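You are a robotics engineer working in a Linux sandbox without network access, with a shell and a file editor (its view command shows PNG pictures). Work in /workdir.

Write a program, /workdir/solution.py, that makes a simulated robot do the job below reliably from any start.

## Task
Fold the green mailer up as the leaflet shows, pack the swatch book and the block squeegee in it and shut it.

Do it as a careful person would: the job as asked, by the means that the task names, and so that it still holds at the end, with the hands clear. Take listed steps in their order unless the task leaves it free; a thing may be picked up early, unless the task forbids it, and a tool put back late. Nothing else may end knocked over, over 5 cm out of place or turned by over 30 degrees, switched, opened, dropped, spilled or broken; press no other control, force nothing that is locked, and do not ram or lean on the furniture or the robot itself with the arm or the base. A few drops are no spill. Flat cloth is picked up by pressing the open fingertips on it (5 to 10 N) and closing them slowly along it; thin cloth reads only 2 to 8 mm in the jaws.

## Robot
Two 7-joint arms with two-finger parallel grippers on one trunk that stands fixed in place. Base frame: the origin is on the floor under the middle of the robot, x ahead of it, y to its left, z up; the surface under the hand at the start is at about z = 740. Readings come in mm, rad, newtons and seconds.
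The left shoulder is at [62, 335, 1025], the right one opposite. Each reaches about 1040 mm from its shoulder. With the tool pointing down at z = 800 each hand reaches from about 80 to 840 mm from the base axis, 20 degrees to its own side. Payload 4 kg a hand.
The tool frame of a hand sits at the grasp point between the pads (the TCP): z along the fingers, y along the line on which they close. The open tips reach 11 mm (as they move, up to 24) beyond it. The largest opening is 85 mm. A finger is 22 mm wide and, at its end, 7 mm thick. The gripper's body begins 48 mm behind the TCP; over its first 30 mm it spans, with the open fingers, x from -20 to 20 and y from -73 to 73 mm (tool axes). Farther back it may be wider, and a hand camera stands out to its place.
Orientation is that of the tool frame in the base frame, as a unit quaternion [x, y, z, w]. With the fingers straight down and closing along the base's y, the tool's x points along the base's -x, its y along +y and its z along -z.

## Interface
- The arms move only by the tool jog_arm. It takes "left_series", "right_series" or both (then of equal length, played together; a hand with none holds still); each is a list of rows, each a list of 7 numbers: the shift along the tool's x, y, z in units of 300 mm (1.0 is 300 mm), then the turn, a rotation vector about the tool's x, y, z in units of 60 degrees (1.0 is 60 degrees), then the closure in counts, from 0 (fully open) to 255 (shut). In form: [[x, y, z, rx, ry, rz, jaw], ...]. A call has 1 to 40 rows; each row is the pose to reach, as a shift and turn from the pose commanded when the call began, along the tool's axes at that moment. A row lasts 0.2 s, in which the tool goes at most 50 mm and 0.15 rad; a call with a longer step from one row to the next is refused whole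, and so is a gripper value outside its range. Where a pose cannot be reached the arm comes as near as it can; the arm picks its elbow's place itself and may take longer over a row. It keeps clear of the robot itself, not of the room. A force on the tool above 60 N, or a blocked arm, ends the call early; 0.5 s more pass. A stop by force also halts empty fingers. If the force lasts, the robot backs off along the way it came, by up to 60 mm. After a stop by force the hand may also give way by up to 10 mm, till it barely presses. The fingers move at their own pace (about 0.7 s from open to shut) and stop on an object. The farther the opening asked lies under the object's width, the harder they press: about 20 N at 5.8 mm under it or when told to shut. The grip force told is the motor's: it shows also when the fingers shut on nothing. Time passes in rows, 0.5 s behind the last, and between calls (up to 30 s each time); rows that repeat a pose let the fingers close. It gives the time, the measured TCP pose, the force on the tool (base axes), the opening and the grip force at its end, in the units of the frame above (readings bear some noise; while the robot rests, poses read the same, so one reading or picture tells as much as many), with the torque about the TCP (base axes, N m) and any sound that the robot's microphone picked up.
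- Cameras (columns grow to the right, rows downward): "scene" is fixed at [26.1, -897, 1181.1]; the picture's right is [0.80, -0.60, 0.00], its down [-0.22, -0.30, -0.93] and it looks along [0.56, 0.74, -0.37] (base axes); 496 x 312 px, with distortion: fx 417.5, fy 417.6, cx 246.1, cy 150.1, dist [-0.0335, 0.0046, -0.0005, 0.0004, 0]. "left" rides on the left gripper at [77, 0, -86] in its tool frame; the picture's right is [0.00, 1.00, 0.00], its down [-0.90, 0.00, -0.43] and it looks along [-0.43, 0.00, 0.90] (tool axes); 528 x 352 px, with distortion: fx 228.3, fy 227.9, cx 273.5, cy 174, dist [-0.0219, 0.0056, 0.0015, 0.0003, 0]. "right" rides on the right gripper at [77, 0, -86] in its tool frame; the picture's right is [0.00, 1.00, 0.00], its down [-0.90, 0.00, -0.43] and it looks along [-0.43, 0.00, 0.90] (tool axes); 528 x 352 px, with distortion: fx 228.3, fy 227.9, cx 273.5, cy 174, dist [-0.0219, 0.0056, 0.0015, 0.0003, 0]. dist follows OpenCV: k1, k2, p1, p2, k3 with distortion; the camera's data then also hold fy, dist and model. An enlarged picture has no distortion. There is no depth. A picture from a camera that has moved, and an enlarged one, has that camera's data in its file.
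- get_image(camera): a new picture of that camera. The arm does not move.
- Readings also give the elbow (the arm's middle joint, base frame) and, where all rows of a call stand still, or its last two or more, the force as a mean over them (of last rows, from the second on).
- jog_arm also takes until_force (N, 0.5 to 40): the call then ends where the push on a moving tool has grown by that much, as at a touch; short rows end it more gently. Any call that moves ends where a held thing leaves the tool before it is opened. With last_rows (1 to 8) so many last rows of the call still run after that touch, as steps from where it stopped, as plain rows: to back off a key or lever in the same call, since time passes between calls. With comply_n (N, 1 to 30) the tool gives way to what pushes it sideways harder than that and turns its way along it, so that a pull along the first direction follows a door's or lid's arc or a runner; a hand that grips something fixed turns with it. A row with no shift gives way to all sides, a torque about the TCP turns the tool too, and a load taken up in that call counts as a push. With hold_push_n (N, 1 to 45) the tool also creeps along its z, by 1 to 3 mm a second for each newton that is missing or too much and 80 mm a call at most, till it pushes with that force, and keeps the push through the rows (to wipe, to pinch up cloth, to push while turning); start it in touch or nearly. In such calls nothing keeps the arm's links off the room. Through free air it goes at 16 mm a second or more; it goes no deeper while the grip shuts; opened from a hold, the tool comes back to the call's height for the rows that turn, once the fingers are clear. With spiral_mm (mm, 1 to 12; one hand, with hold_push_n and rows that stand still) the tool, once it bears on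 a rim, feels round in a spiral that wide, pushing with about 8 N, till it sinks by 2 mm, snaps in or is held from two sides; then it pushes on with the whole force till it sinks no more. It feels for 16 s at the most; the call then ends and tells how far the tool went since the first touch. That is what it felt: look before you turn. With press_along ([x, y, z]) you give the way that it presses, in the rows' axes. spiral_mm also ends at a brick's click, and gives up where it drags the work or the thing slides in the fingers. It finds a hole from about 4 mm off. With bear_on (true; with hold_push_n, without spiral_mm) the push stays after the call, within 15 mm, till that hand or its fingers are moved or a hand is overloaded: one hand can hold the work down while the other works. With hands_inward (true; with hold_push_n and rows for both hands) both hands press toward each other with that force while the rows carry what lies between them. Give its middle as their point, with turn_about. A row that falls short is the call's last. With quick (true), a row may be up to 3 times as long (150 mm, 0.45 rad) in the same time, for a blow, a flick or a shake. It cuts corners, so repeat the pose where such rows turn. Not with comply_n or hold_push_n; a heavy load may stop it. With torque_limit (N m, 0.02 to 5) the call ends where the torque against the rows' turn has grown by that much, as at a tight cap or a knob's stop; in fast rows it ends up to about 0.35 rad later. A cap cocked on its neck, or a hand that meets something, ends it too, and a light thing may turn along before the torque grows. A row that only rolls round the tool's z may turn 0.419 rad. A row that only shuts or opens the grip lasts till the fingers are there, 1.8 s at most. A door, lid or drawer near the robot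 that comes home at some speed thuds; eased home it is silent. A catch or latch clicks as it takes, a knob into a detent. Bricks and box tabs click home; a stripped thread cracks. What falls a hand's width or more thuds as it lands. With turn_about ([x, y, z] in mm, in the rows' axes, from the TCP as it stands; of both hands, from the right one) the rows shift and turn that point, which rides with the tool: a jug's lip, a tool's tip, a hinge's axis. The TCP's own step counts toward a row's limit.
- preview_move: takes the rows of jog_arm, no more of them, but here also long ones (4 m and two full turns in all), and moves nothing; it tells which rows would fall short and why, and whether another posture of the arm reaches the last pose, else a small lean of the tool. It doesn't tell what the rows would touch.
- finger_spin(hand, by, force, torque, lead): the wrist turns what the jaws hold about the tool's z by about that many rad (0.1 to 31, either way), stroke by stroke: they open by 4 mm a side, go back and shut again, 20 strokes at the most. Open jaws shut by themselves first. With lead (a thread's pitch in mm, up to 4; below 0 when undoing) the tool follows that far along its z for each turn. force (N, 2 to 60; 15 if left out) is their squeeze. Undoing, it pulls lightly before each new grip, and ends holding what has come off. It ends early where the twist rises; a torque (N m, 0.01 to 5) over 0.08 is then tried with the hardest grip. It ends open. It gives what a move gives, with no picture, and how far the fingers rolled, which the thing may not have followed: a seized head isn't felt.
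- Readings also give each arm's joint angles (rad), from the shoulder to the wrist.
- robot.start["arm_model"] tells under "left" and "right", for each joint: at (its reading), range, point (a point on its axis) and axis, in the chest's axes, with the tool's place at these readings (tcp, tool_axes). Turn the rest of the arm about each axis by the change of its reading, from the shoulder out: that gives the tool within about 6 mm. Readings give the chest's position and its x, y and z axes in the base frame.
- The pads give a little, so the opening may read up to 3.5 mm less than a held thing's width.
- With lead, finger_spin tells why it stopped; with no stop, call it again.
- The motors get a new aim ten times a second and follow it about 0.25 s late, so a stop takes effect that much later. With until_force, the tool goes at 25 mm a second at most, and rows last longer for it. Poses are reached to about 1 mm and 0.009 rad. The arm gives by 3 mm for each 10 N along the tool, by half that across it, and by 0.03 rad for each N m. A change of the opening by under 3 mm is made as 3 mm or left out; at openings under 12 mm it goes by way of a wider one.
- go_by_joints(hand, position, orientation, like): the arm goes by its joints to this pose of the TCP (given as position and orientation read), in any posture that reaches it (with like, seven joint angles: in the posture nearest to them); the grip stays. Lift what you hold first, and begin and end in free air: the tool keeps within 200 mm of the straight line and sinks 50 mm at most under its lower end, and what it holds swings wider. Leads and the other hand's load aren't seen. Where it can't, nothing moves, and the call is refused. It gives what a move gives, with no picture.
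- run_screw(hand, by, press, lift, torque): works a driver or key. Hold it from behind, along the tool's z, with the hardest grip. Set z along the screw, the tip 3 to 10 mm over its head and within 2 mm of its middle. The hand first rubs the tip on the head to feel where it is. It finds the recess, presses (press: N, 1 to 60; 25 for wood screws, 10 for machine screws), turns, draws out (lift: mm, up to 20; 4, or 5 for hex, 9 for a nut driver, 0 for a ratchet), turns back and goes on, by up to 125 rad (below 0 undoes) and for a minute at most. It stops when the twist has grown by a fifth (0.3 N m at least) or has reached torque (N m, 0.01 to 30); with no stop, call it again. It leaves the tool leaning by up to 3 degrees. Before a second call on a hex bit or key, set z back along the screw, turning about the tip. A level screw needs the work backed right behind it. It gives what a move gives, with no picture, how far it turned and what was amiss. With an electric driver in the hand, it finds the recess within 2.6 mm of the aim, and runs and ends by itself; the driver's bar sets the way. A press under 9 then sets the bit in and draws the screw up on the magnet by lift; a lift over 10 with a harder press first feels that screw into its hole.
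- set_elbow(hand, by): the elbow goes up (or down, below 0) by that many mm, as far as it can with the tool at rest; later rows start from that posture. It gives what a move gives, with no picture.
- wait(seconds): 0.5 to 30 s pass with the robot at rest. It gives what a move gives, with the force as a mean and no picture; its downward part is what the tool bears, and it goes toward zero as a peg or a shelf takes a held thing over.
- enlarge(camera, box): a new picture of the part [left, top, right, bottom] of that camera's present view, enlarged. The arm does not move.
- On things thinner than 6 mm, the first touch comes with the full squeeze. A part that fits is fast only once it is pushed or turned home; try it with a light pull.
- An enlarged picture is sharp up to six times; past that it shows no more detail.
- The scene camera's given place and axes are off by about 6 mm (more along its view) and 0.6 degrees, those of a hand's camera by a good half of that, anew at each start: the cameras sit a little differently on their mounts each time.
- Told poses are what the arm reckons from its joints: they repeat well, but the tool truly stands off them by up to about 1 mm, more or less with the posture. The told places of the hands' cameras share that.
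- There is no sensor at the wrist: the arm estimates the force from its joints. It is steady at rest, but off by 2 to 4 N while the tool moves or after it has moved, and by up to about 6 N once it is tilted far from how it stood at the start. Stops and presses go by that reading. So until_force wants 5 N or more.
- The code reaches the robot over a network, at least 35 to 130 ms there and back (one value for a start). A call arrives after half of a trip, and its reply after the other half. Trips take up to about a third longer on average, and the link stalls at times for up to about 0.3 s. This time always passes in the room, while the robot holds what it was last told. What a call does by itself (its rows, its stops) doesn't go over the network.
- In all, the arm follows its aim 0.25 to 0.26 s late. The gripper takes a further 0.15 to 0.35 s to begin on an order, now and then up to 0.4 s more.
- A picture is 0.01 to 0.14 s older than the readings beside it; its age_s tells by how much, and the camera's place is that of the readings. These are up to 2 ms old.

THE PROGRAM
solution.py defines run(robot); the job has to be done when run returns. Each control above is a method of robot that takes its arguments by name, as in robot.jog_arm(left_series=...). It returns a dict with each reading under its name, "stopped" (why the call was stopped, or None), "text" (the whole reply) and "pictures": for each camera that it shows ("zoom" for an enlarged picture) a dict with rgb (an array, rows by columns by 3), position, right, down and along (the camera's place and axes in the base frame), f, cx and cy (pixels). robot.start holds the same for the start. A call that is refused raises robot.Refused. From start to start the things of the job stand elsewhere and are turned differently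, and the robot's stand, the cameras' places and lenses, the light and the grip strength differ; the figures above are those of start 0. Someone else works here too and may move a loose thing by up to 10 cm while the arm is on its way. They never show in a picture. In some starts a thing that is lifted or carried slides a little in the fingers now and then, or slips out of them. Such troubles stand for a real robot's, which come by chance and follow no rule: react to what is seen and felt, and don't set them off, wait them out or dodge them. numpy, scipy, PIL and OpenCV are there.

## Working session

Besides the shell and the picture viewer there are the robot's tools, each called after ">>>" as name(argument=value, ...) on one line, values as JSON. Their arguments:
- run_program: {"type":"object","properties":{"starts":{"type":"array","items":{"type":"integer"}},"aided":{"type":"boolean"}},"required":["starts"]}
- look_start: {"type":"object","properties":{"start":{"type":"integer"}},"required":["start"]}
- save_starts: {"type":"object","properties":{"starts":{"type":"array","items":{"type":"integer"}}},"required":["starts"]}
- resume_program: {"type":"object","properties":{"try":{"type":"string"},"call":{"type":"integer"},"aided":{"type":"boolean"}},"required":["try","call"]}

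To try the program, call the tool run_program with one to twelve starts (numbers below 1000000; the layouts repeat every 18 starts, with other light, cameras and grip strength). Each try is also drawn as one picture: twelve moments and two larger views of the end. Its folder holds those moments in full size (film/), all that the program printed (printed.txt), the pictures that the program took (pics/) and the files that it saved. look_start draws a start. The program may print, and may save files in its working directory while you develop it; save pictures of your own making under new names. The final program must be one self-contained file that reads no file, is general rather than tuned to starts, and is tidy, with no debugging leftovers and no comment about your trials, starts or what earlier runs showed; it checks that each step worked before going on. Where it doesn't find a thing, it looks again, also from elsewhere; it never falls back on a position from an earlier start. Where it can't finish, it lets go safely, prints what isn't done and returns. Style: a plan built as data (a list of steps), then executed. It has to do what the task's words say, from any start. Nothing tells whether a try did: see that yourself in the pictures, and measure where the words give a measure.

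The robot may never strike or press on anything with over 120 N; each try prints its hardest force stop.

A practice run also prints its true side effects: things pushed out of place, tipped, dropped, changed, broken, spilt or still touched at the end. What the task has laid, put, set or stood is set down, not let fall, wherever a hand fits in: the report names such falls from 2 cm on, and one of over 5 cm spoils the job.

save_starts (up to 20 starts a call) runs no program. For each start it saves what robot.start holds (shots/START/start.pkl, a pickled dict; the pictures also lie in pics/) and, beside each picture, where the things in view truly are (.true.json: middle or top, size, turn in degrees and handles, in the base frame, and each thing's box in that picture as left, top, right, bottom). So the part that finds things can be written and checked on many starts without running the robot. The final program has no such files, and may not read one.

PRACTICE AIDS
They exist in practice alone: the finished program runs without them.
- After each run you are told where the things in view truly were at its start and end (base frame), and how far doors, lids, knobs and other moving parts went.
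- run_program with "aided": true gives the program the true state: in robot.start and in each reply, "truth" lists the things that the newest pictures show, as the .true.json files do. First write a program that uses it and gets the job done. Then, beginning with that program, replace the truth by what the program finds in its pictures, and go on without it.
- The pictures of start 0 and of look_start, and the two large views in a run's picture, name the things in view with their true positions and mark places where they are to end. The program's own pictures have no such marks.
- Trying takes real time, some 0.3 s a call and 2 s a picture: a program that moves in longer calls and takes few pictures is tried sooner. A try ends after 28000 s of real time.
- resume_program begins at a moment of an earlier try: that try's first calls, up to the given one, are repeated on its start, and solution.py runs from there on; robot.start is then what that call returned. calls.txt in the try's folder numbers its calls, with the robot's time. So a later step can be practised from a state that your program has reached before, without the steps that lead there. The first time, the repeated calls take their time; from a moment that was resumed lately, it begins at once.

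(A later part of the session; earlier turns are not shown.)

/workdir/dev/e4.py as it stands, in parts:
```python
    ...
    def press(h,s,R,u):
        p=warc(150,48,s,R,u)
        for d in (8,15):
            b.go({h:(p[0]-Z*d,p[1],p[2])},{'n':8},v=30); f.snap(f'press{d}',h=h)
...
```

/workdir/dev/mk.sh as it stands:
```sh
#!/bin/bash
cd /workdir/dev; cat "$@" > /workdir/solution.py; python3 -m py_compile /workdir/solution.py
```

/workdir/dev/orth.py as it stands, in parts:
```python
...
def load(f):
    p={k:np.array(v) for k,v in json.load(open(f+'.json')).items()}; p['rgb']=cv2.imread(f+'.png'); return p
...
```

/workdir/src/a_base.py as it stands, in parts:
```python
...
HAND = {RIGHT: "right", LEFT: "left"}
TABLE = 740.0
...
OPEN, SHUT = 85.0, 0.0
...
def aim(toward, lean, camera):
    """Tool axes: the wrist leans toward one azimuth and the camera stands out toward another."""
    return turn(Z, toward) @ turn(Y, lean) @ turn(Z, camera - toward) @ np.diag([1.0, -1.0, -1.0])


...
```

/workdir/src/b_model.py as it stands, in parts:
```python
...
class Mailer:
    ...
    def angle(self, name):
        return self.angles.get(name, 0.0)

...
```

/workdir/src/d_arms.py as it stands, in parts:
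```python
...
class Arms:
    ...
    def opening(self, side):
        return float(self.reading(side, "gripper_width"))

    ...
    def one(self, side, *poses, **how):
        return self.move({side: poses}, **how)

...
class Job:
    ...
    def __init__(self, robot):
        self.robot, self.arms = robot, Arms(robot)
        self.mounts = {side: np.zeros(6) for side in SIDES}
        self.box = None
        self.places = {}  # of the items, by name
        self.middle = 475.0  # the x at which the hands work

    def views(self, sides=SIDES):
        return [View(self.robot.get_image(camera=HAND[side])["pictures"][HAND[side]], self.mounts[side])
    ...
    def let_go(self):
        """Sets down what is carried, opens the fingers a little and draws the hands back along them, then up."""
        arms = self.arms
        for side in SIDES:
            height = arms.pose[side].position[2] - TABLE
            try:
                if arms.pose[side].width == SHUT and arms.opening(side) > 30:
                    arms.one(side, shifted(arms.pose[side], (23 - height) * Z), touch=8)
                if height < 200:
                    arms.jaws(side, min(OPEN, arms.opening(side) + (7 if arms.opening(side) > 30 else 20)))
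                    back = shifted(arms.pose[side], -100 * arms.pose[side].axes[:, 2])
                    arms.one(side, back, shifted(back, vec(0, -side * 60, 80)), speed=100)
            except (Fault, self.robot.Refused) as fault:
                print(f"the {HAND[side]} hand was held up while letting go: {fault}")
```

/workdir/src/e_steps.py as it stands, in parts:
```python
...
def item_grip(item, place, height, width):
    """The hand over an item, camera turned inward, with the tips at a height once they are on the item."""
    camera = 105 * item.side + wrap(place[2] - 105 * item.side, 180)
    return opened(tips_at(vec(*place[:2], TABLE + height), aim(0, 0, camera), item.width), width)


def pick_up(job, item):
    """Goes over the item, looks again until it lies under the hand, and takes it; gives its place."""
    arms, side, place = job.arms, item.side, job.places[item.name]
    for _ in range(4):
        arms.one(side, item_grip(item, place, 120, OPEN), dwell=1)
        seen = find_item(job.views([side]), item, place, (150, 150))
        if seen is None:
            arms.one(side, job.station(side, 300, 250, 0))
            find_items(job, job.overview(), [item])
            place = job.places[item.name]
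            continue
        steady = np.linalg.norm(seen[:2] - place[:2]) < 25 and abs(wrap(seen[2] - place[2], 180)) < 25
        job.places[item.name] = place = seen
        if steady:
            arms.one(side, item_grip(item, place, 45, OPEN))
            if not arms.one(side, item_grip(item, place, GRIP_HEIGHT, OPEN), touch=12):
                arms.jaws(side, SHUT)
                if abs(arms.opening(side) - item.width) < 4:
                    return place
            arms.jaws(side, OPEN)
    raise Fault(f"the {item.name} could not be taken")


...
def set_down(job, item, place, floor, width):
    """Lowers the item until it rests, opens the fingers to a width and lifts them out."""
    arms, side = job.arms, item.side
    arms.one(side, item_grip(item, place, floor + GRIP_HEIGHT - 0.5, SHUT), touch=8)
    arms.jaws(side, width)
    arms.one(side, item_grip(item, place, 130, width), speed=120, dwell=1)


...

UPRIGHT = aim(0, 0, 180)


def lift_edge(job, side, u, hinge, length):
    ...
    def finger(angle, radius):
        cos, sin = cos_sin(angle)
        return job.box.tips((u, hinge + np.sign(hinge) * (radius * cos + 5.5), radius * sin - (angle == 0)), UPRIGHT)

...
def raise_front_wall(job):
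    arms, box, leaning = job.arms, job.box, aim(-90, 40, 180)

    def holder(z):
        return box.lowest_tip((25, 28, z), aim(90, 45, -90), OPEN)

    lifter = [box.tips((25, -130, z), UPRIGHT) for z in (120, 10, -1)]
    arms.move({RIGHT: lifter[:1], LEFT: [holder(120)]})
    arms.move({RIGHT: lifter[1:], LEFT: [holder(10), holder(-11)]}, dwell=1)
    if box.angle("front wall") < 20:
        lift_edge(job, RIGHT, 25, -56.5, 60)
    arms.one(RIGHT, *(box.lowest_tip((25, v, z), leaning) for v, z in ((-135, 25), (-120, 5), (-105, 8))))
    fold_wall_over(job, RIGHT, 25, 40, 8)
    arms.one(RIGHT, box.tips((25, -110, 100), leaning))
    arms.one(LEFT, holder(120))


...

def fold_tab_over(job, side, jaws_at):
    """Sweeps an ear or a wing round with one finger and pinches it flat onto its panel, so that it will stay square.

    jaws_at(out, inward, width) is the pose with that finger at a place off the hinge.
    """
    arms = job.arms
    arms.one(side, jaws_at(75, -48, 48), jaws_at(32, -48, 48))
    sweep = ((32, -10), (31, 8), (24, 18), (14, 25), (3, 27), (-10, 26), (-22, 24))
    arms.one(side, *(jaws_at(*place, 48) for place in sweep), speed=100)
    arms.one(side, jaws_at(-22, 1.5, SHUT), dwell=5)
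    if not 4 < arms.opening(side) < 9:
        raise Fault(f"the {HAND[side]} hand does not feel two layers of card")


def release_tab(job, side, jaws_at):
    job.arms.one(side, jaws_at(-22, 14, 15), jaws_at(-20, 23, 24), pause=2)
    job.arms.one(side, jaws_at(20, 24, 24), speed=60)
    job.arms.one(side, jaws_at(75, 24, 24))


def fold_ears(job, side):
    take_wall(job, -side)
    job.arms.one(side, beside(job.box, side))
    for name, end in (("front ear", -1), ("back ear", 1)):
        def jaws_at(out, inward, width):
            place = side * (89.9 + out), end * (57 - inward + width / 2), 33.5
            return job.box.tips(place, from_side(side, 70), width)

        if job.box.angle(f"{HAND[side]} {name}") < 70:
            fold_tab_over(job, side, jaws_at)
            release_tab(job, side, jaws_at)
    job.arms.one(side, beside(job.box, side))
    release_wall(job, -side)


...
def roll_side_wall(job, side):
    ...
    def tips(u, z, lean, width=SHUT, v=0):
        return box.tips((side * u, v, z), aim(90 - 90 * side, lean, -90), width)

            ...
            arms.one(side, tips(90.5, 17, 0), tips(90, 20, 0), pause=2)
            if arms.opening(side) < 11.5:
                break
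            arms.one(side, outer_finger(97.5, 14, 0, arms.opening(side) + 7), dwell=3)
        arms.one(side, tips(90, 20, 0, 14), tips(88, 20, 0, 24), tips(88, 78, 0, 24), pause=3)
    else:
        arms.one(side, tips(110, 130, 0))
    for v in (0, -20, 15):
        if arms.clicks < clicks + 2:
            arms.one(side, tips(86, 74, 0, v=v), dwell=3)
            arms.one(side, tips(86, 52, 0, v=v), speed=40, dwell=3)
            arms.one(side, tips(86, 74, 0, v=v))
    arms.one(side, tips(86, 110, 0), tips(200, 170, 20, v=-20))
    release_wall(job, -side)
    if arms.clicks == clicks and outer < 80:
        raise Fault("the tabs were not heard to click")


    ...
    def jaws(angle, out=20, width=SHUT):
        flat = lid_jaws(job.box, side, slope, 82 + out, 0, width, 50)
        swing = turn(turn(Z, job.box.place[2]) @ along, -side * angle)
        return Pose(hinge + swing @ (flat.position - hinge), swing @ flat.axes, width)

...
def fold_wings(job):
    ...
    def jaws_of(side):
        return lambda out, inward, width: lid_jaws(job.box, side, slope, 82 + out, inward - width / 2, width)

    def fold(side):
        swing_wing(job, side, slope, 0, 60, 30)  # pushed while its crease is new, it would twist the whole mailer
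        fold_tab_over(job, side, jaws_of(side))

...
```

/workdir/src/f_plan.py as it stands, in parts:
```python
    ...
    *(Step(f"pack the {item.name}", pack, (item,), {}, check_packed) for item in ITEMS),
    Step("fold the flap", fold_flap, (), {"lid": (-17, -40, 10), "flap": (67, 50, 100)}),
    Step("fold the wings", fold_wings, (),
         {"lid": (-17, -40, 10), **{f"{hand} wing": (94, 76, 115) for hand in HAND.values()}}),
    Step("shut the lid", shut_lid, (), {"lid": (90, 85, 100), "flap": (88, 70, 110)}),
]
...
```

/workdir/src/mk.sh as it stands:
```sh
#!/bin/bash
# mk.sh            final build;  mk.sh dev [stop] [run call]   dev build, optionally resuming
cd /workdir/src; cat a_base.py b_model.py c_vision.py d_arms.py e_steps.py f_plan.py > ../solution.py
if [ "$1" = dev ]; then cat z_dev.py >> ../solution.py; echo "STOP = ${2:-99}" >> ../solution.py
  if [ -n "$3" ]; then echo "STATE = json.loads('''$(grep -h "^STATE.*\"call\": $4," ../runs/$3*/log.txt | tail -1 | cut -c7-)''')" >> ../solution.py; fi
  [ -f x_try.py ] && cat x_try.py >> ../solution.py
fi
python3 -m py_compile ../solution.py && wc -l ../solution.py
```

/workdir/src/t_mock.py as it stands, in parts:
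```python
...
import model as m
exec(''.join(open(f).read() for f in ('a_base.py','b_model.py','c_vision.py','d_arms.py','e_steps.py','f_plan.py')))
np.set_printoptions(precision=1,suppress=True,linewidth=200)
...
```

```bash
cd /workdir/src; python3 - <<'E'
def sub(f, pairs):
    s=open(f).read()
    for a,b in pairs:
        assert s.count(a)>=1, a
        s=s.replace(a,b)
    open(f,'w').write(s)
sub('e_steps.py', [
("""radius * sin - (angle == 0)), UPRIGHT)""","""radius * sin if angle else -3), UPRIGHT)"""),
("""        return job.box.tips((u, hinge + np.sign(hinge) * (radius * cos + 5.5), radius * sin if angle else -3), UPRIGHT)""",
 """        v = hinge + np.sign(hinge) * (radius * cos + 5.5)
        return job.box.tips((u, v, radius * sin if angle else ON_TABLE), UPRIGHT)"""),
("UPRIGHT = aim(0, 0, 180)\n","UPRIGHT = aim(0, 0, 180)\nON_TABLE = -3  # the height to aim at for a fingertip that is to bear on the table, lest it ride up on the card\n"),
("for z in (120, 10, -1)]","for z in (120, 10, ON_TABLE)]"),
('''def fold_tab_over(job, side, jaws_at):''','''def fold_tab_over(job, side, jaws_at, lead_in):'''),
('''    jaws_at(out, inward, width) is the pose with that finger at a place off the hinge.
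''','''    jaws_at(out, inward, width) is the pose with that finger at a place off the hinge; lead_in lists the first places.
'''),
('''    arms.one(side, jaws_at(75, -48, 48), jaws_at(32, -48, 48))
    sweep = ((32, -10), (31, 8),''','''    arms.one(side, jaws_at(75, lead_in[0][1], 48), jaws_at(*lead_in[0], 48))
    sweep = (*lead_in[1:], (32, 8),'''),
('''    for name, end in (("front ear", -1), ("back ear", 1)):
''','''    for end in (-1, 1):
'''),
('''        if job.box.angle(f"{HAND[side]} {name}") < 70:
            fold_tab_over(job, side, jaws_at)
            release_tab(job, side, jaws_at)
''','''        # An ear that stands back would be pushed end-on, so the finger draws its tip outward at first.
        fold_tab_over(job, side, jaws_at, ((19, -56), (21, -44), (29, -30), (36, -10)))
        release_tab(job, side, jaws_at)
'''),
("        fold_tab_over(job, side, jaws_of(side))","        fold_tab_over(job, side, jaws_of(side), ((32, -16),))"),
('''        if arms.clicks < clicks + 2:
            arms.one(side, tips(86, 74, 0, v=v), dwell=3)
            arms.one(side, tips(86, 52, 0, v=v), speed=40, dwell=3)
            arms.one(side, tips(86, 74, 0, v=v))
''','''        arms.one(side, tips(86, 74, 0, v=v), dwell=3)
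        arms.one(side, tips(86, 52, 0, v=v), speed=40, dwell=3)
        arms.one(side, tips(86, 74, 0, v=v))
        if arms.clicks >= clicks + 2:
            break
'''),
('''                if abs(arms.opening(side) - item.width) < 4:
                    return place''','''                if abs(arms.opening(side) - item.width) < 4:
                    job.laden.add(side)
                    return place'''),
('''    arms.jaws(side, width)
    arms.one(side, item_grip(item, place, 130''','''    arms.jaws(side, width)
    job.laden.discard(side)
    arms.one(side, item_grip(item, place, 130'''),
])
sub('d_arms.py', [
("        self.middle = 475.0  # the x at which the hands work\n","        self.middle = 475.0  # the x at which the hands work\n        self.laden = set()  # the hands that have taken up an item\n"),
("if arms.pose[side].width == SHUT and arms.opening(side) > 30:","if side in self.laden and arms.opening(side) > 10:"),
("                if height < 200:\n","                self.laden.discard(side)\n                if height < 200:\n"),
])
sub('f_plan.py', [('"flap": (67, 50, 100)','"flap": (67, 38, 100)'),('"lid": (90, 85, 100)','"lid": (91, 85, 115)')])
E
python3 t_mock.py 475 2>&1 | grep -v '^[0-9]'; ./mk.sh dev
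```

```text
(4, 'lift_edge:797') {'hh': 18}
(15, 'shut_lid:1135') {'rik': '0/j7:0.12'}
1297 ../solution.py
```

>>> run_program(starts=[1,3,4,5], aided=true)

```text
start 1: the program ran to its end; ended at 648 s after 338 calls; force stops 0; side effects: none; picture: runs/052_start1/film.png
truly, at the start (base frame, mm): green mailer middle [494.0, -57.0, 741.0], turned -25.0 degrees; swatch book middle [359.0, 186.0, 749.0], turned 172.0 degrees; green mailer inside top [495.0, -53.0, 743.0], turned -25.0 degrees; block squeegee middle [518.0, -344.0, 748.0], turned -1.0 degrees; green mailer left lid wing middle [471.0, 144.0, 741.0], turned to 0.0 degrees (shut 90.0, open 0.0); green mailer tuck flap middle [600.0, 174.0, 741.0], turned to -0.0 degrees (shut 90.0, open 0.0); green mailer lid middle [566.0, 100.0, 741.0], turned to -0.0 degrees (shut 90.0, open 0.0); green mailer left back ear middle [425.0, 69.0, 741.0], turned to 0.0 degrees (shut 90.0, open 0.0); green mailer back wall middle [530.0, 23.0, 741.0], turned to -0.0 degrees (shut 90.0, open 0.0); green mailer right lid wing middle [661.0, 57.0, 741.0], turned to 0.0 degrees (shut 90.0, open 0.0); green mailer right front ear middle [563.0, -182.0, 741.0], turned to -0.0 degrees (shut 90.0, open 0.0); green mailer front wall middle [458.0, -136.0, 741.0], turned to 0.0 degrees (shut 90.0, open 0.0); green mailer left outer wall middle [381.0, -5.0, 741.0], turned to -0.0 degrees (shut 90.0, open 0.0); green mailer right back ear middle [634.0, -27.0, 741.0], turned to 0.0 degrees (shut 90.0, open 0.0); green mailer left wall top middle [350.0, 9.0, 741.0], turned to 0.0 degrees (shut 90.0, open 0.0); green mailer left inner wall middle [320.0, 23.0, 741.0], turned to 0.0 degrees (shut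 90.0, open 0.0)
truly, at the end (base frame, mm): green mailer right wall top middle [461.0, -113.0, 802.0], turned to 92.5 degrees (shut 90.0, open 0.0); green mailer right outer wall middle [461.0, -116.0, 772.0], turned to 89.6 degrees (shut 90.0, open 0.0); green mailer right lid wing middle [463.0, -105.0, 778.0], turned to 89.0 degrees (shut 90.0, open 0.0); green mailer left wall top middle [473.0, 67.0, 802.0], turned to 92.1 degrees (shut 90.0, open 0.0); green mailer right inner wall middle [462.0, -109.0, 772.0], turned to 86.8 degrees (shut 90.0, open 0.0); green mailer left outer wall middle [474.0, 70.0, 772.0], turned to 89.6 degrees (shut 90.0, open 0.0); green mailer left inner wall middle [473.0, 63.0, 772.0], turned to 87.2 degrees (shut 90.0, open 0.0); green mailer left lid wing middle [473.0, 54.0, 778.0], turned to 103.2 degrees (shut 90.0, open 0.0); green mailer lid middle [468.0, -23.0, 800.0], turned to 91.5 degrees (shut 90.0, open 0.0); green mailer back wall middle [523.0, -27.0, 772.0], turned to 90.9 degrees (shut 90.0, open 0.0); green mailer tuck flap middle [414.0, -19.0, 771.0], turned to 88.1 degrees (shut 90.0, open 0.0); green mailer front wall middle [411.0, -19.0, 772.0], turned to 89.3 degrees (shut 90.0, open 0.0); leaflet middle [836.0, 40.0, 873.0], turned -98.0 degrees; ball of twine middle [845.0, 420.0, 775.0], turned -90.0 degrees
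truly, parts that move: green mailer left lid wing turns from 90 (shut) to 0 (open) degrees: 0 at the start, -1.9 to 172 on the way, 103.2 at the end; green mailer tuck flap turns from 90 (shut) to 0 (open) degrees: -0 at the start, -22 to 122.6 on the way, 88.1 at the end; green mailer lid turns from 90 (shut) to 0 (open) degrees: -0 at the start, -72.9 to 91.5 on the way, 91.5 at the end; green mailer left back ear turns from 90 (shut) to 0 (open) degrees: 0 at the start, -76.2 to 172 on the way, 89.5 at the end; green mailer back wall turns from 90 (shut) to 0 (open) degrees: -0 at the start, -0.1 to 162.1 on the way, 90.9 at the end; green mailer right lid wing turns from 90 (shut) to 0 (open) degrees: 0 at the start, -0.1 to 172 on the way, 89 at the end; green mailer right front ear turns from 90 (shut) to 0 (open) degrees: -0 at the start, -68.1 to 172 on the way, 89.5 at the end; green mailer front wall turns from 90 (shut) to 0 (open) degrees: 0 at the start, 0 to 158 on the way, 89.3 at the end
fold the wings: the right wing stands at 73 degrees
DONE

start 3: the program ran to its end; ended at 639 s after 330 calls; force stops 0; side effects: none; picture: runs/052_start3/film.png
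truly, at the start (base frame, mm): green mailer middle [580.0, 0.0, 741.0], turned -8.0 degrees; swatch book middle [469.0, 356.0, 749.0], turned -170.0 degrees; green mailer inside top [581.0, 4.0, 743.0], turned -8.0 degrees; block squeegee middle [488.0, -357.0, 748.0], turned 107.0 degrees; green mailer left lid wing middle [500.0, 186.0, 741.0], turned to 0.0 degrees (shut 90.0, open 0.0); green mailer tuck flap middle [615.0, 252.0, 741.0], turned to -0.0 degrees (shut 90.0, open 0.0); green mailer lid middle [604.0, 171.0, 741.0], turned to -0.0 degrees (shut 90.0, open 0.0); green mailer left back ear middle [478.0, 101.0, 741.0], turned to 0.0 degrees (shut 90.0, open 0.0); green mailer left front ear middle [454.0, -68.0, 741.0], turned to -0.0 degrees (shut 90.0, open 0.0); green mailer back wall middle [592.0, 87.0, 741.0], turned to -0.0 degrees (shut 90.0, open 0.0); green mailer right lid wing middle [707.0, 157.0, 741.0], turned to 0.0 degrees (shut 90.0, open 0.0); green mailer front wall middle [568.0, -85.0, 741.0], turned to 0.0 degrees (shut 90.0, open 0.0); green mailer left outer wall middle [457.0, 18.0, 741.0], turned to -0.0 degrees (shut 90.0, open 0.0); green mailer left wall top middle [424.0, 22.0, 741.0], turned to -0.0 degrees (shut 90.0, open 0.0); green mailer left inner wall middle [391.0, 27.0, 741.0], turned to -0.0 degrees (shut 90.0, open 0.0); green mailer right back ear middle [706.0, 69.0, 741.0], turned to 0.0 degrees (shut 90.0, open 0.0)
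truly, at the end (base frame, mm): green mailer right wall top middle [477.0, -94.0, 802.0], turned to 92.5 degrees (shut 90.0, open 0.0); green mailer left wall top middle [480.0, 87.0, 802.0], turned to 92.0 degrees (shut 90.0, open 0.0); green mailer right outer wall middle [477.0, -97.0, 772.0], turned to 89.6 degrees (shut 90.0, open 0.0); green mailer right lid wing middle [478.0, -86.0, 778.0], turned to 89.1 degrees (shut 90.0, open 0.0); green mailer right inner wall middle [477.0, -90.0, 772.0], turned to 86.8 degrees (shut 90.0, open 0.0); green mailer left outer wall middle [480.0, 90.0, 772.0], turned to 89.6 degrees (shut 90.0, open 0.0); green mailer left lid wing middle [481.0, 78.0, 778.0], turned to 91.8 degrees (shut 90.0, open 0.0); green mailer left inner wall middle [480.0, 83.0, 772.0], turned to 87.3 degrees (shut 90.0, open 0.0); green mailer lid middle [479.0, -4.0, 800.0], turned to 91.4 degrees (shut 90.0, open 0.0); green mailer back wall middle [534.0, -5.0, 772.0], turned to 91.0 degrees (shut 90.0, open 0.0); green mailer front wall middle [422.0, -3.0, 772.0], turned to 89.4 degrees (shut 90.0, open 0.0)
truly, parts that move: green mailer left lid wing turns from 90 (shut) to 0 (open) degrees: 0 at the start, -1.6 to 172 on the way, 91.8 at the end; green mailer tuck flap turns from 90 (shut) to 0 (open) degrees: -0 at the start, -21.9 to 126.5 on the way, 88.2 at the end; green mailer lid turns from 90 (shut) to 0 (open) degrees: -0 at the start, -73.2 to 91.4 on the way, 91.4 at the end; green mailer left back ear turns from 90 (shut) to 0 (open) degrees: 0 at the start, -75.3 to 172 on the way, 89.5 at the end; green mailer left front ear turns from 90 (shut) to 0 (open) degrees: -0 at the start, -72.4 to 172 on the way, 89.5 at the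 end; green mailer back wall turns from 90 (shut) to 0 (open) degrees: -0 at the start, -0.1 to 161.8 on the way, 91 at the end; green mailer right lid wing turns from 90 (shut) to 0 (open) degrees: 0 at the start, -0.2 to 172 on the way, 89.1 at the end; green mailer front wall turns from 90 (shut) to 0 (open) degrees: 0 at the start, 0 to 159.4 on the way, 89.4 at the end
pack the block squeegee: the block squeegee is not in the mailer
DONE

start 4: the program ran to its end; ended at 609 s after 319 calls; force stops 0; side effects: none; picture: runs/052_start4/film.png
truly, at the start (base frame, mm): green mailer middle [478.0, 57.0, 741.0], turned 167.0 degrees; swatch book middle [557.0, 363.0, 749.0], turned -108.0 degrees; green mailer inside top [477.0, 53.0, 743.0], turned 167.0 degrees; block squeegee middle [390.0, -337.0, 748.0], turned -116.0 degrees; green mailer lid middle [440.0, -112.0, 741.0], turned to -0.0 degrees (shut 90.0, open 0.0); green mailer tuck flap middle [422.0, -191.0, 741.0], turned to -0.0 degrees (shut 90.0, open 0.0); green mailer right front ear middle [384.0, 165.0, 741.0], turned to -0.0 degrees (shut 90.0, open 0.0); green mailer front wall middle [497.0, 141.0, 741.0], turned to 0.0 degrees (shut 90.0, open 0.0); green mailer left lid wing middle [542.0, -135.0, 741.0], turned to 0.0 degrees (shut 90.0, open 0.0); green mailer back wall middle [459.0, -28.0, 741.0], turned to -0.0 degrees (shut 90.0, open 0.0); green mailer right lid wing middle [338.0, -90.0, 741.0], turned to 0.0 degrees (shut 90.0, open 0.0); green mailer left back ear middle [571.0, -52.0, 741.0], turned to 0.0 degrees (shut 90.0, open 0.0); green mailer right back ear middle [347.0, -2.0, 741.0], turned to 0.0 degrees (shut 90.0, open 0.0); green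 mailer left front ear middle [608.0, 115.0, 741.0], turned to -0.0 degrees (shut 90.0, open 0.0); green mailer right outer wall middle [357.0, 84.0, 741.0], turned to -0.0 degrees (shut 90.0, open 0.0); green mailer right wall top middle [324.0, 91.0, 741.0], turned to -0.0 degrees (shut 90.0, open 0.0)
truly, at the end (base frame, mm): green mailer right wall top middle [470.0, -94.0, 802.0], turned to 93.3 degrees (shut 90.0, open 0.0); green mailer left wall top middle [468.0, 87.0, 802.0], turned to 91.7 degrees (shut 90.0, open 0.0); green mailer right outer wall middle [470.0, -97.0, 772.0], turned to 89.6 degrees (shut 90.0, open 0.0); green mailer right lid wing middle [471.0, -86.0, 778.0], turned to 89.1 degrees (shut 90.0, open 0.0); green mailer left outer wall middle [468.0, 90.0, 772.0], turned to 89.6 degrees (shut 90.0, open 0.0); green mailer right inner wall middle [470.0, -90.0, 772.0], turned to 86.0 degrees (shut 90.0, open 0.0); green mailer left lid wing middle [469.0, 78.0, 778.0], turned to 91.7 degrees (shut 90.0, open 0.0); green mailer left inner wall middle [468.0, 83.0, 772.0], turned to 87.6 degrees (shut 90.0, open 0.0); green mailer lid middle [470.0, -3.0, 800.0], turned to 91.4 degrees (shut 90.0, open 0.0); green mailer back wall middle [525.0, -3.0, 772.0], turned to 91.0 degrees (shut 90.0, open 0.0); green mailer front wall middle [412.0, -4.0, 772.0], turned to 89.4 degrees (shut 90.0, open 0.0); leaflet middle [836.0, 5.0, 873.0], turned -106.0 degrees
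truly, parts that move: green mailer lid turns from 90 (shut) to 0 (open) degrees: -0 at the start, -71.3 to 91.4 on the way, 91.4 at the end; green mailer tuck flap turns from 90 (shut) to 0 (open) degrees: -0 at the start, -22.1 to 125.3 on the way, 88.2 at the end; green mailer right front ear turns from 90 (shut) to 0 (open) degrees: -0 at the start, -66.4 to 172 on the way, 89.5 at the end; green mailer front wall turns from 90 (shut) to 0 (open) degrees: 0 at the start, 0 to 157.6 on the way, 89.4 at the end; green mailer left lid wing turns from 90 (shut) to 0 (open) degrees: 0 at the start, -0.1 to 172 on the way, 91.7 at the end; green mailer back wall turns from 90 (shut) to 0 (open) degrees: -0 at the start, -0.2 to 162 on the way, 91 at the end; green mailer right lid wing turns from 90 (shut) to 0 (open) degrees: 0 at the start, -0.1 to 172 on the way, 89.1 at the end; green mailer left back ear turns from 90 (shut) to 0 (open) degrees: 0 at the start, -76.2 to 172 on the way, 89.5 at the end
DONE

start 5: the program ran to its end; ended at 621 s after 310 calls; force stops 0; side effects: none; picture: runs/052_start5/film.png
truly, at the start (base frame, mm): green mailer middle [506.0, -91.0, 741.0], turned -66.0 degrees; swatch book middle [721.0, 180.0, 749.0], turned 177.0 degrees; green mailer inside top [509.0, -90.0, 743.0], turned -66.0 degrees; block squeegee middle [667.0, -314.0, 748.0], turned -143.0 degrees; green mailer right inner wall middle [584.0, -266.0, 741.0], turned to 0.0 degrees (shut 90.0, open 0.0); green mailer right front ear middle [475.0, -231.0, 741.0], turned to -0.0 degrees (shut 90.0, open 0.0); green mailer right wall top middle [570.0, -235.0, 741.0], turned to 0.0 degrees (shut 90.0, open 0.0); green mailer right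 outer wall middle [556.0, -205.0, 741.0], turned to -0.0 degrees (shut 90.0, open 0.0); green mailer right back ear middle [631.0, -161.0, 741.0], turned to 0.0 degrees (shut 90.0, open 0.0); green mailer left inner wall middle [427.0, 83.0, 741.0], turned to 0.0 degrees (shut 90.0, open 0.0); green mailer front wall middle [427.0, -127.0, 741.0], turned to 0.0 degrees (shut 90.0, open 0.0); green mailer left wall top middle [441.0, 53.0, 741.0], turned to 0.0 degrees (shut 90.0, open 0.0); green mailer left outer wall middle [455.0, 22.0, 741.0], turned to -0.0 degrees (shut 90.0, open 0.0); green mailer left back ear middle [537.0, 49.0, 741.0], turned to 0.0 degrees (shut 90.0, open 0.0); green mailer left front ear middle [380.0, -22.0, 741.0], turned to -0.0 degrees (shut 90.0, open 0.0); green mailer left lid wing middle [621.0, 75.0, 741.0], turned to 0.0 degrees (shut 90.0, open 0.0)
truly, at the end (base frame, mm): green mailer left wall top middle [470.0, 92.0, 802.0], turned to 92.1 degrees (shut 90.0, open 0.0); green mailer right wall top middle [477.0, -88.0, 802.0], turned to 92.7 degrees (shut 90.0, open 0.0); green mailer left outer wall middle [470.0, 95.0, 772.0], turned to 89.6 degrees (shut 90.0, open 0.0); green mailer right outer wall middle [477.0, -92.0, 772.0], turned to 89.6 degrees (shut 90.0, open 0.0); green mailer left lid wing middle [471.0, 83.0, 778.0], turned to 92.2 degrees (shut 90.0, open 0.0); green mailer left inner wall middle [470.0, 88.0, 772.0], turned to 87.2 degrees (shut 90.0, open 0.0); green mailer right lid wing middle [478.0, -81.0, 778.0], turned to 89.0 degrees (shut 90.0, open 0.0); green mailer right inner wall middle [477.0, -85.0, 772.0], turned to 86.6 degrees (shut 90.0, open 0.0); green mailer lid middle [474.0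, 2.0, 800.0], turned to 91.5 degrees (shut 90.0, open 0.0); green mailer back wall middle [529.0, 4.0, 772.0], turned to 90.9 degrees (shut 90.0, open 0.0); green mailer front wall middle [417.0, 0.0, 772.0], turned to 89.4 degrees (shut 90.0, open 0.0)
truly, parts that move: green mailer right inner wall turns from 90 (shut) to 0 (open) degrees: 0 at the start, 0 to 104.5 on the way, 86.6 at the end; green mailer right front ear turns from 90 (shut) to 0 (open) degrees: -0 at the start, -72 to 172 on the way, 89.5 at the end; green mailer right wall top turns from 90 (shut) to 0 (open) degrees: 0 at the start, 0 to 99.1 on the way, 92.7 at the end; green mailer right outer wall turns from 90 (shut) to 0 (open) degrees: -0 at the start, -0 to 90.4 on the way, 89.6 at the end; green mailer right back ear turns from 90 (shut) to 0 (open) degrees: 0 at the start, -72.1 to 172 on the way, 89.5 at the end; green mailer left inner wall turns from 90 (shut) to 0 (open) degrees: 0 at the start, 0 to 109.6 on the way, 87.2 at the end; green mailer front wall turns from 90 (shut) to 0 (open) degrees: 0 at the start, 0 to 159.3 on the way, 89.4 at the end; green mailer left wall top turns from 90 (shut) to 0 (open) degrees: 0 at the start, -0.2 to 98.8 on the way, 92.1 at the end
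DONE
```

```bash
cd /workdir; cp solution.py dev/sol_052.py
grep "wings\|flap" runs/052_start1/steps.txt | cut -c1-200; grep -n "pack\|carry\|set_down" runs/052_start3/steps.txt | cut -c1-220; N=$(grep "11 pack" runs/052_start3/steps.txt | sed 's/\].*//; s/\[//'); grep -v STATE runs/052_start3/log.txt | sed 's/ q\[[^]]*\]//g; s/t=[0-9.]* //; s/ l \[.* | r/ r/' | awk -v a=$N '$1+0>=a{p=1} $1+0>a+36{p=0} p' | cut -c1-160
```

```text
[245] 460s 13 fold_flap F6 [469.6  -5.8 -93.3] e[-0.4  0.2 -0.3] n292 m[0.055]  l=-14/-18 f=62/65 
[284] 537s 14 fold_wings F6 [468.3  -9.6 -93.8] e[ 0.3  0.4 -0.8] n335 m[0.054]  l=-16/-18 rw=73/86 lw=90/90 !! the right wing stands at 73 degrees
[324] 615s 14 fold_wings F6 [466.9 -22.2 -93.8] e[-0.1  0.8  0.2] n355 m[0.051]  l=-18/-19 rw=78/88 lw=103/103 
14:    217 set_down stopped in row 1 (left hand): the force on the tool changed by as much as w
15:[225] 425s 11 pack F2 [478.2  -1.  -90.9] e[ 0.2 -1.   0.1] n302 m[0.018]  
16:    231 carry stopped in row 24 (right hand): the held thing left the tool; the commanded
18:[240] 456s 12 pack F2 [478.3  -0.6 -91. ] e[ 0.3 -0.6  0. ] n287 m[0.019]  !! the block squeegee is not in the mailer
19:[265] 495s 12 pack F3 [478.5  -1.1 -90.9] e[ 0.5 -1.1  0.1] n289 m[0.039]  
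225 check_packed r [ 475.3 -243.8  946.3] F[ 0.5  0.4 -1. ] w85.1
226 pick_up r [ 487.3 -384.5  882.2] F[-1.2  1.4 -0.8] w85.1
item block squeegee [ 487.8 -384.  -181.1] true [488.0, -383.0, 748.0] 180.0 tilt 0
228 pick_up r [ 488.3 -383.1  806.3] F[-0.2  0.9  0.4] w85.1
229 pick_up r [ 488.  -383.6  764.3] F[ 0.9 -1.5  0.7] w85.1
230 jaws r [ 488.  -383.8  764.4] F[ 0.4 -1.7  0.7] w49.9
231 carry r [ 477.1 -128.5  841.5] F[-0.7  0.8  0.2] w29.9
232 let_go r [ 477.3 -128.8  780.2] F[-0.3  0.  -0.2] w0.0
233 jaws r [ 477.3 -128.8  780.1] F[-0.4 -0.1 -0.8] w20.0
234 let_go r [ 477.1 -188.1  960.3] F[-1.7  0.8  0. ] w20.0
235 views_from r [ 475.6 -244.1  946.6] F[-0.7 -0.6  0.5] w85.1
238 check_packed r [478.9  -0.9 889.9] F[ 1.4 -0.2  0.2] w85.1
item block squeegee None true [493.0, -160.0, 748.0] 61.0 tilt 0
240 check_packed r [ 475.1 -243.2  946. ] F[-0.5 -0.7  1. ] w85.1
241 pick_up r [ 487.6 -384.   881.2] F[-1.   0.1  1.2] w85.1
item block squeegee None true [493.0, -160.0, 748.0] 61.0 tilt 0
243 pick_up r [ 475.  -299.  1001.3] F[-0.9  0.7  0.1] w85.1
244 views_from r [ 474.8 -329.4 1080.9] F[-0.4  0.3  0.4] w85.1
247 views_from r [ 475.4 -204.4 1080.7] F[-0.8  0.2  0.1] w85.1
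item block squeegee [ 492.6 -159.1   60.6] true [493.0, -160.0, 748.0] 61.0 tilt 0
250 pick_up r [ 493.  -158.6  880.5] F[-0.2  1.2  1. ] w85.1
item block squeegee [ 492.6 -160.4   60.6] true [493.0, -160.0, 748.0] 61.0 tilt 0
252 pick_up r [ 492.9 -160.5  805.4] F[-0.3  0.3  0.8] w85.1
253 pick_up r [ 492.4 -160.9  763.5] F[-0.3  0.   1.1] w85.1
254 jaws r [ 492.5 -160.9  763.9] F[-0.4  0.   1.2] w49.9
255 carry r [478.7  -0.2 841.2] F[-1.4 -0.5 -0.7] w49.9
256 carry r [478.6  -0.8 805.2] F[-0.7  1.  -1.5] w49.9
257 set_down r [479.2  -0.5 784.1] F[-0.8  0.   2.2] w49.9
258 jaws r [479.   -0.5 783.3] F[-0.4 -0.3  0.8] w56.8
259 set_down r [478.9  -0.6 890.3] F[-1.1 -0.5 -2.1] w56.8
260 views_from r [ 475.1 -244.1  946.2] F[ 0.5 -0.9  0.3] w85.1
```

```bash
cd /workdir/src; cat > sub.py <<'E'
def sub(f, pairs):
    s=open(f).read()
    for a,b in pairs:
        assert s.count(a)>=1, a
        s=s.replace(a,b)
    open(f,'w').write(s)
E
python3 - <<'E'
from sub import sub
sub('e_steps.py', [("job.laden.add(side)","job.loads[side] = item"),("job.laden.discard(side)","del job.loads[side]")])
sub('d_arms.py', [
("        self.laden = set()  # the hands that have taken up an item\n","        self.loads = {}  # the items that the hands have taken up, by side\n"),
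("            height = arms.pose[side].position[2] - TABLE\n","            height, load = arms.pose[side].position[2] - TABLE, self.loads.pop(side, None)\n"),
("if side in self.laden and arms.opening(side) > 10:","if load and abs(arms.opening(side) - load.width) < 5:"),
("(23 - height) * Z), touch=8)","(22 - height) * Z), touch=8)"),
("                self.laden.discard(side)\n",""),
])
sub('f_plan.py', [('(94, 76, 115)','(90, 55, 125)')])
E
./mk.sh dev
```

```text
1296 ../solution.py
```

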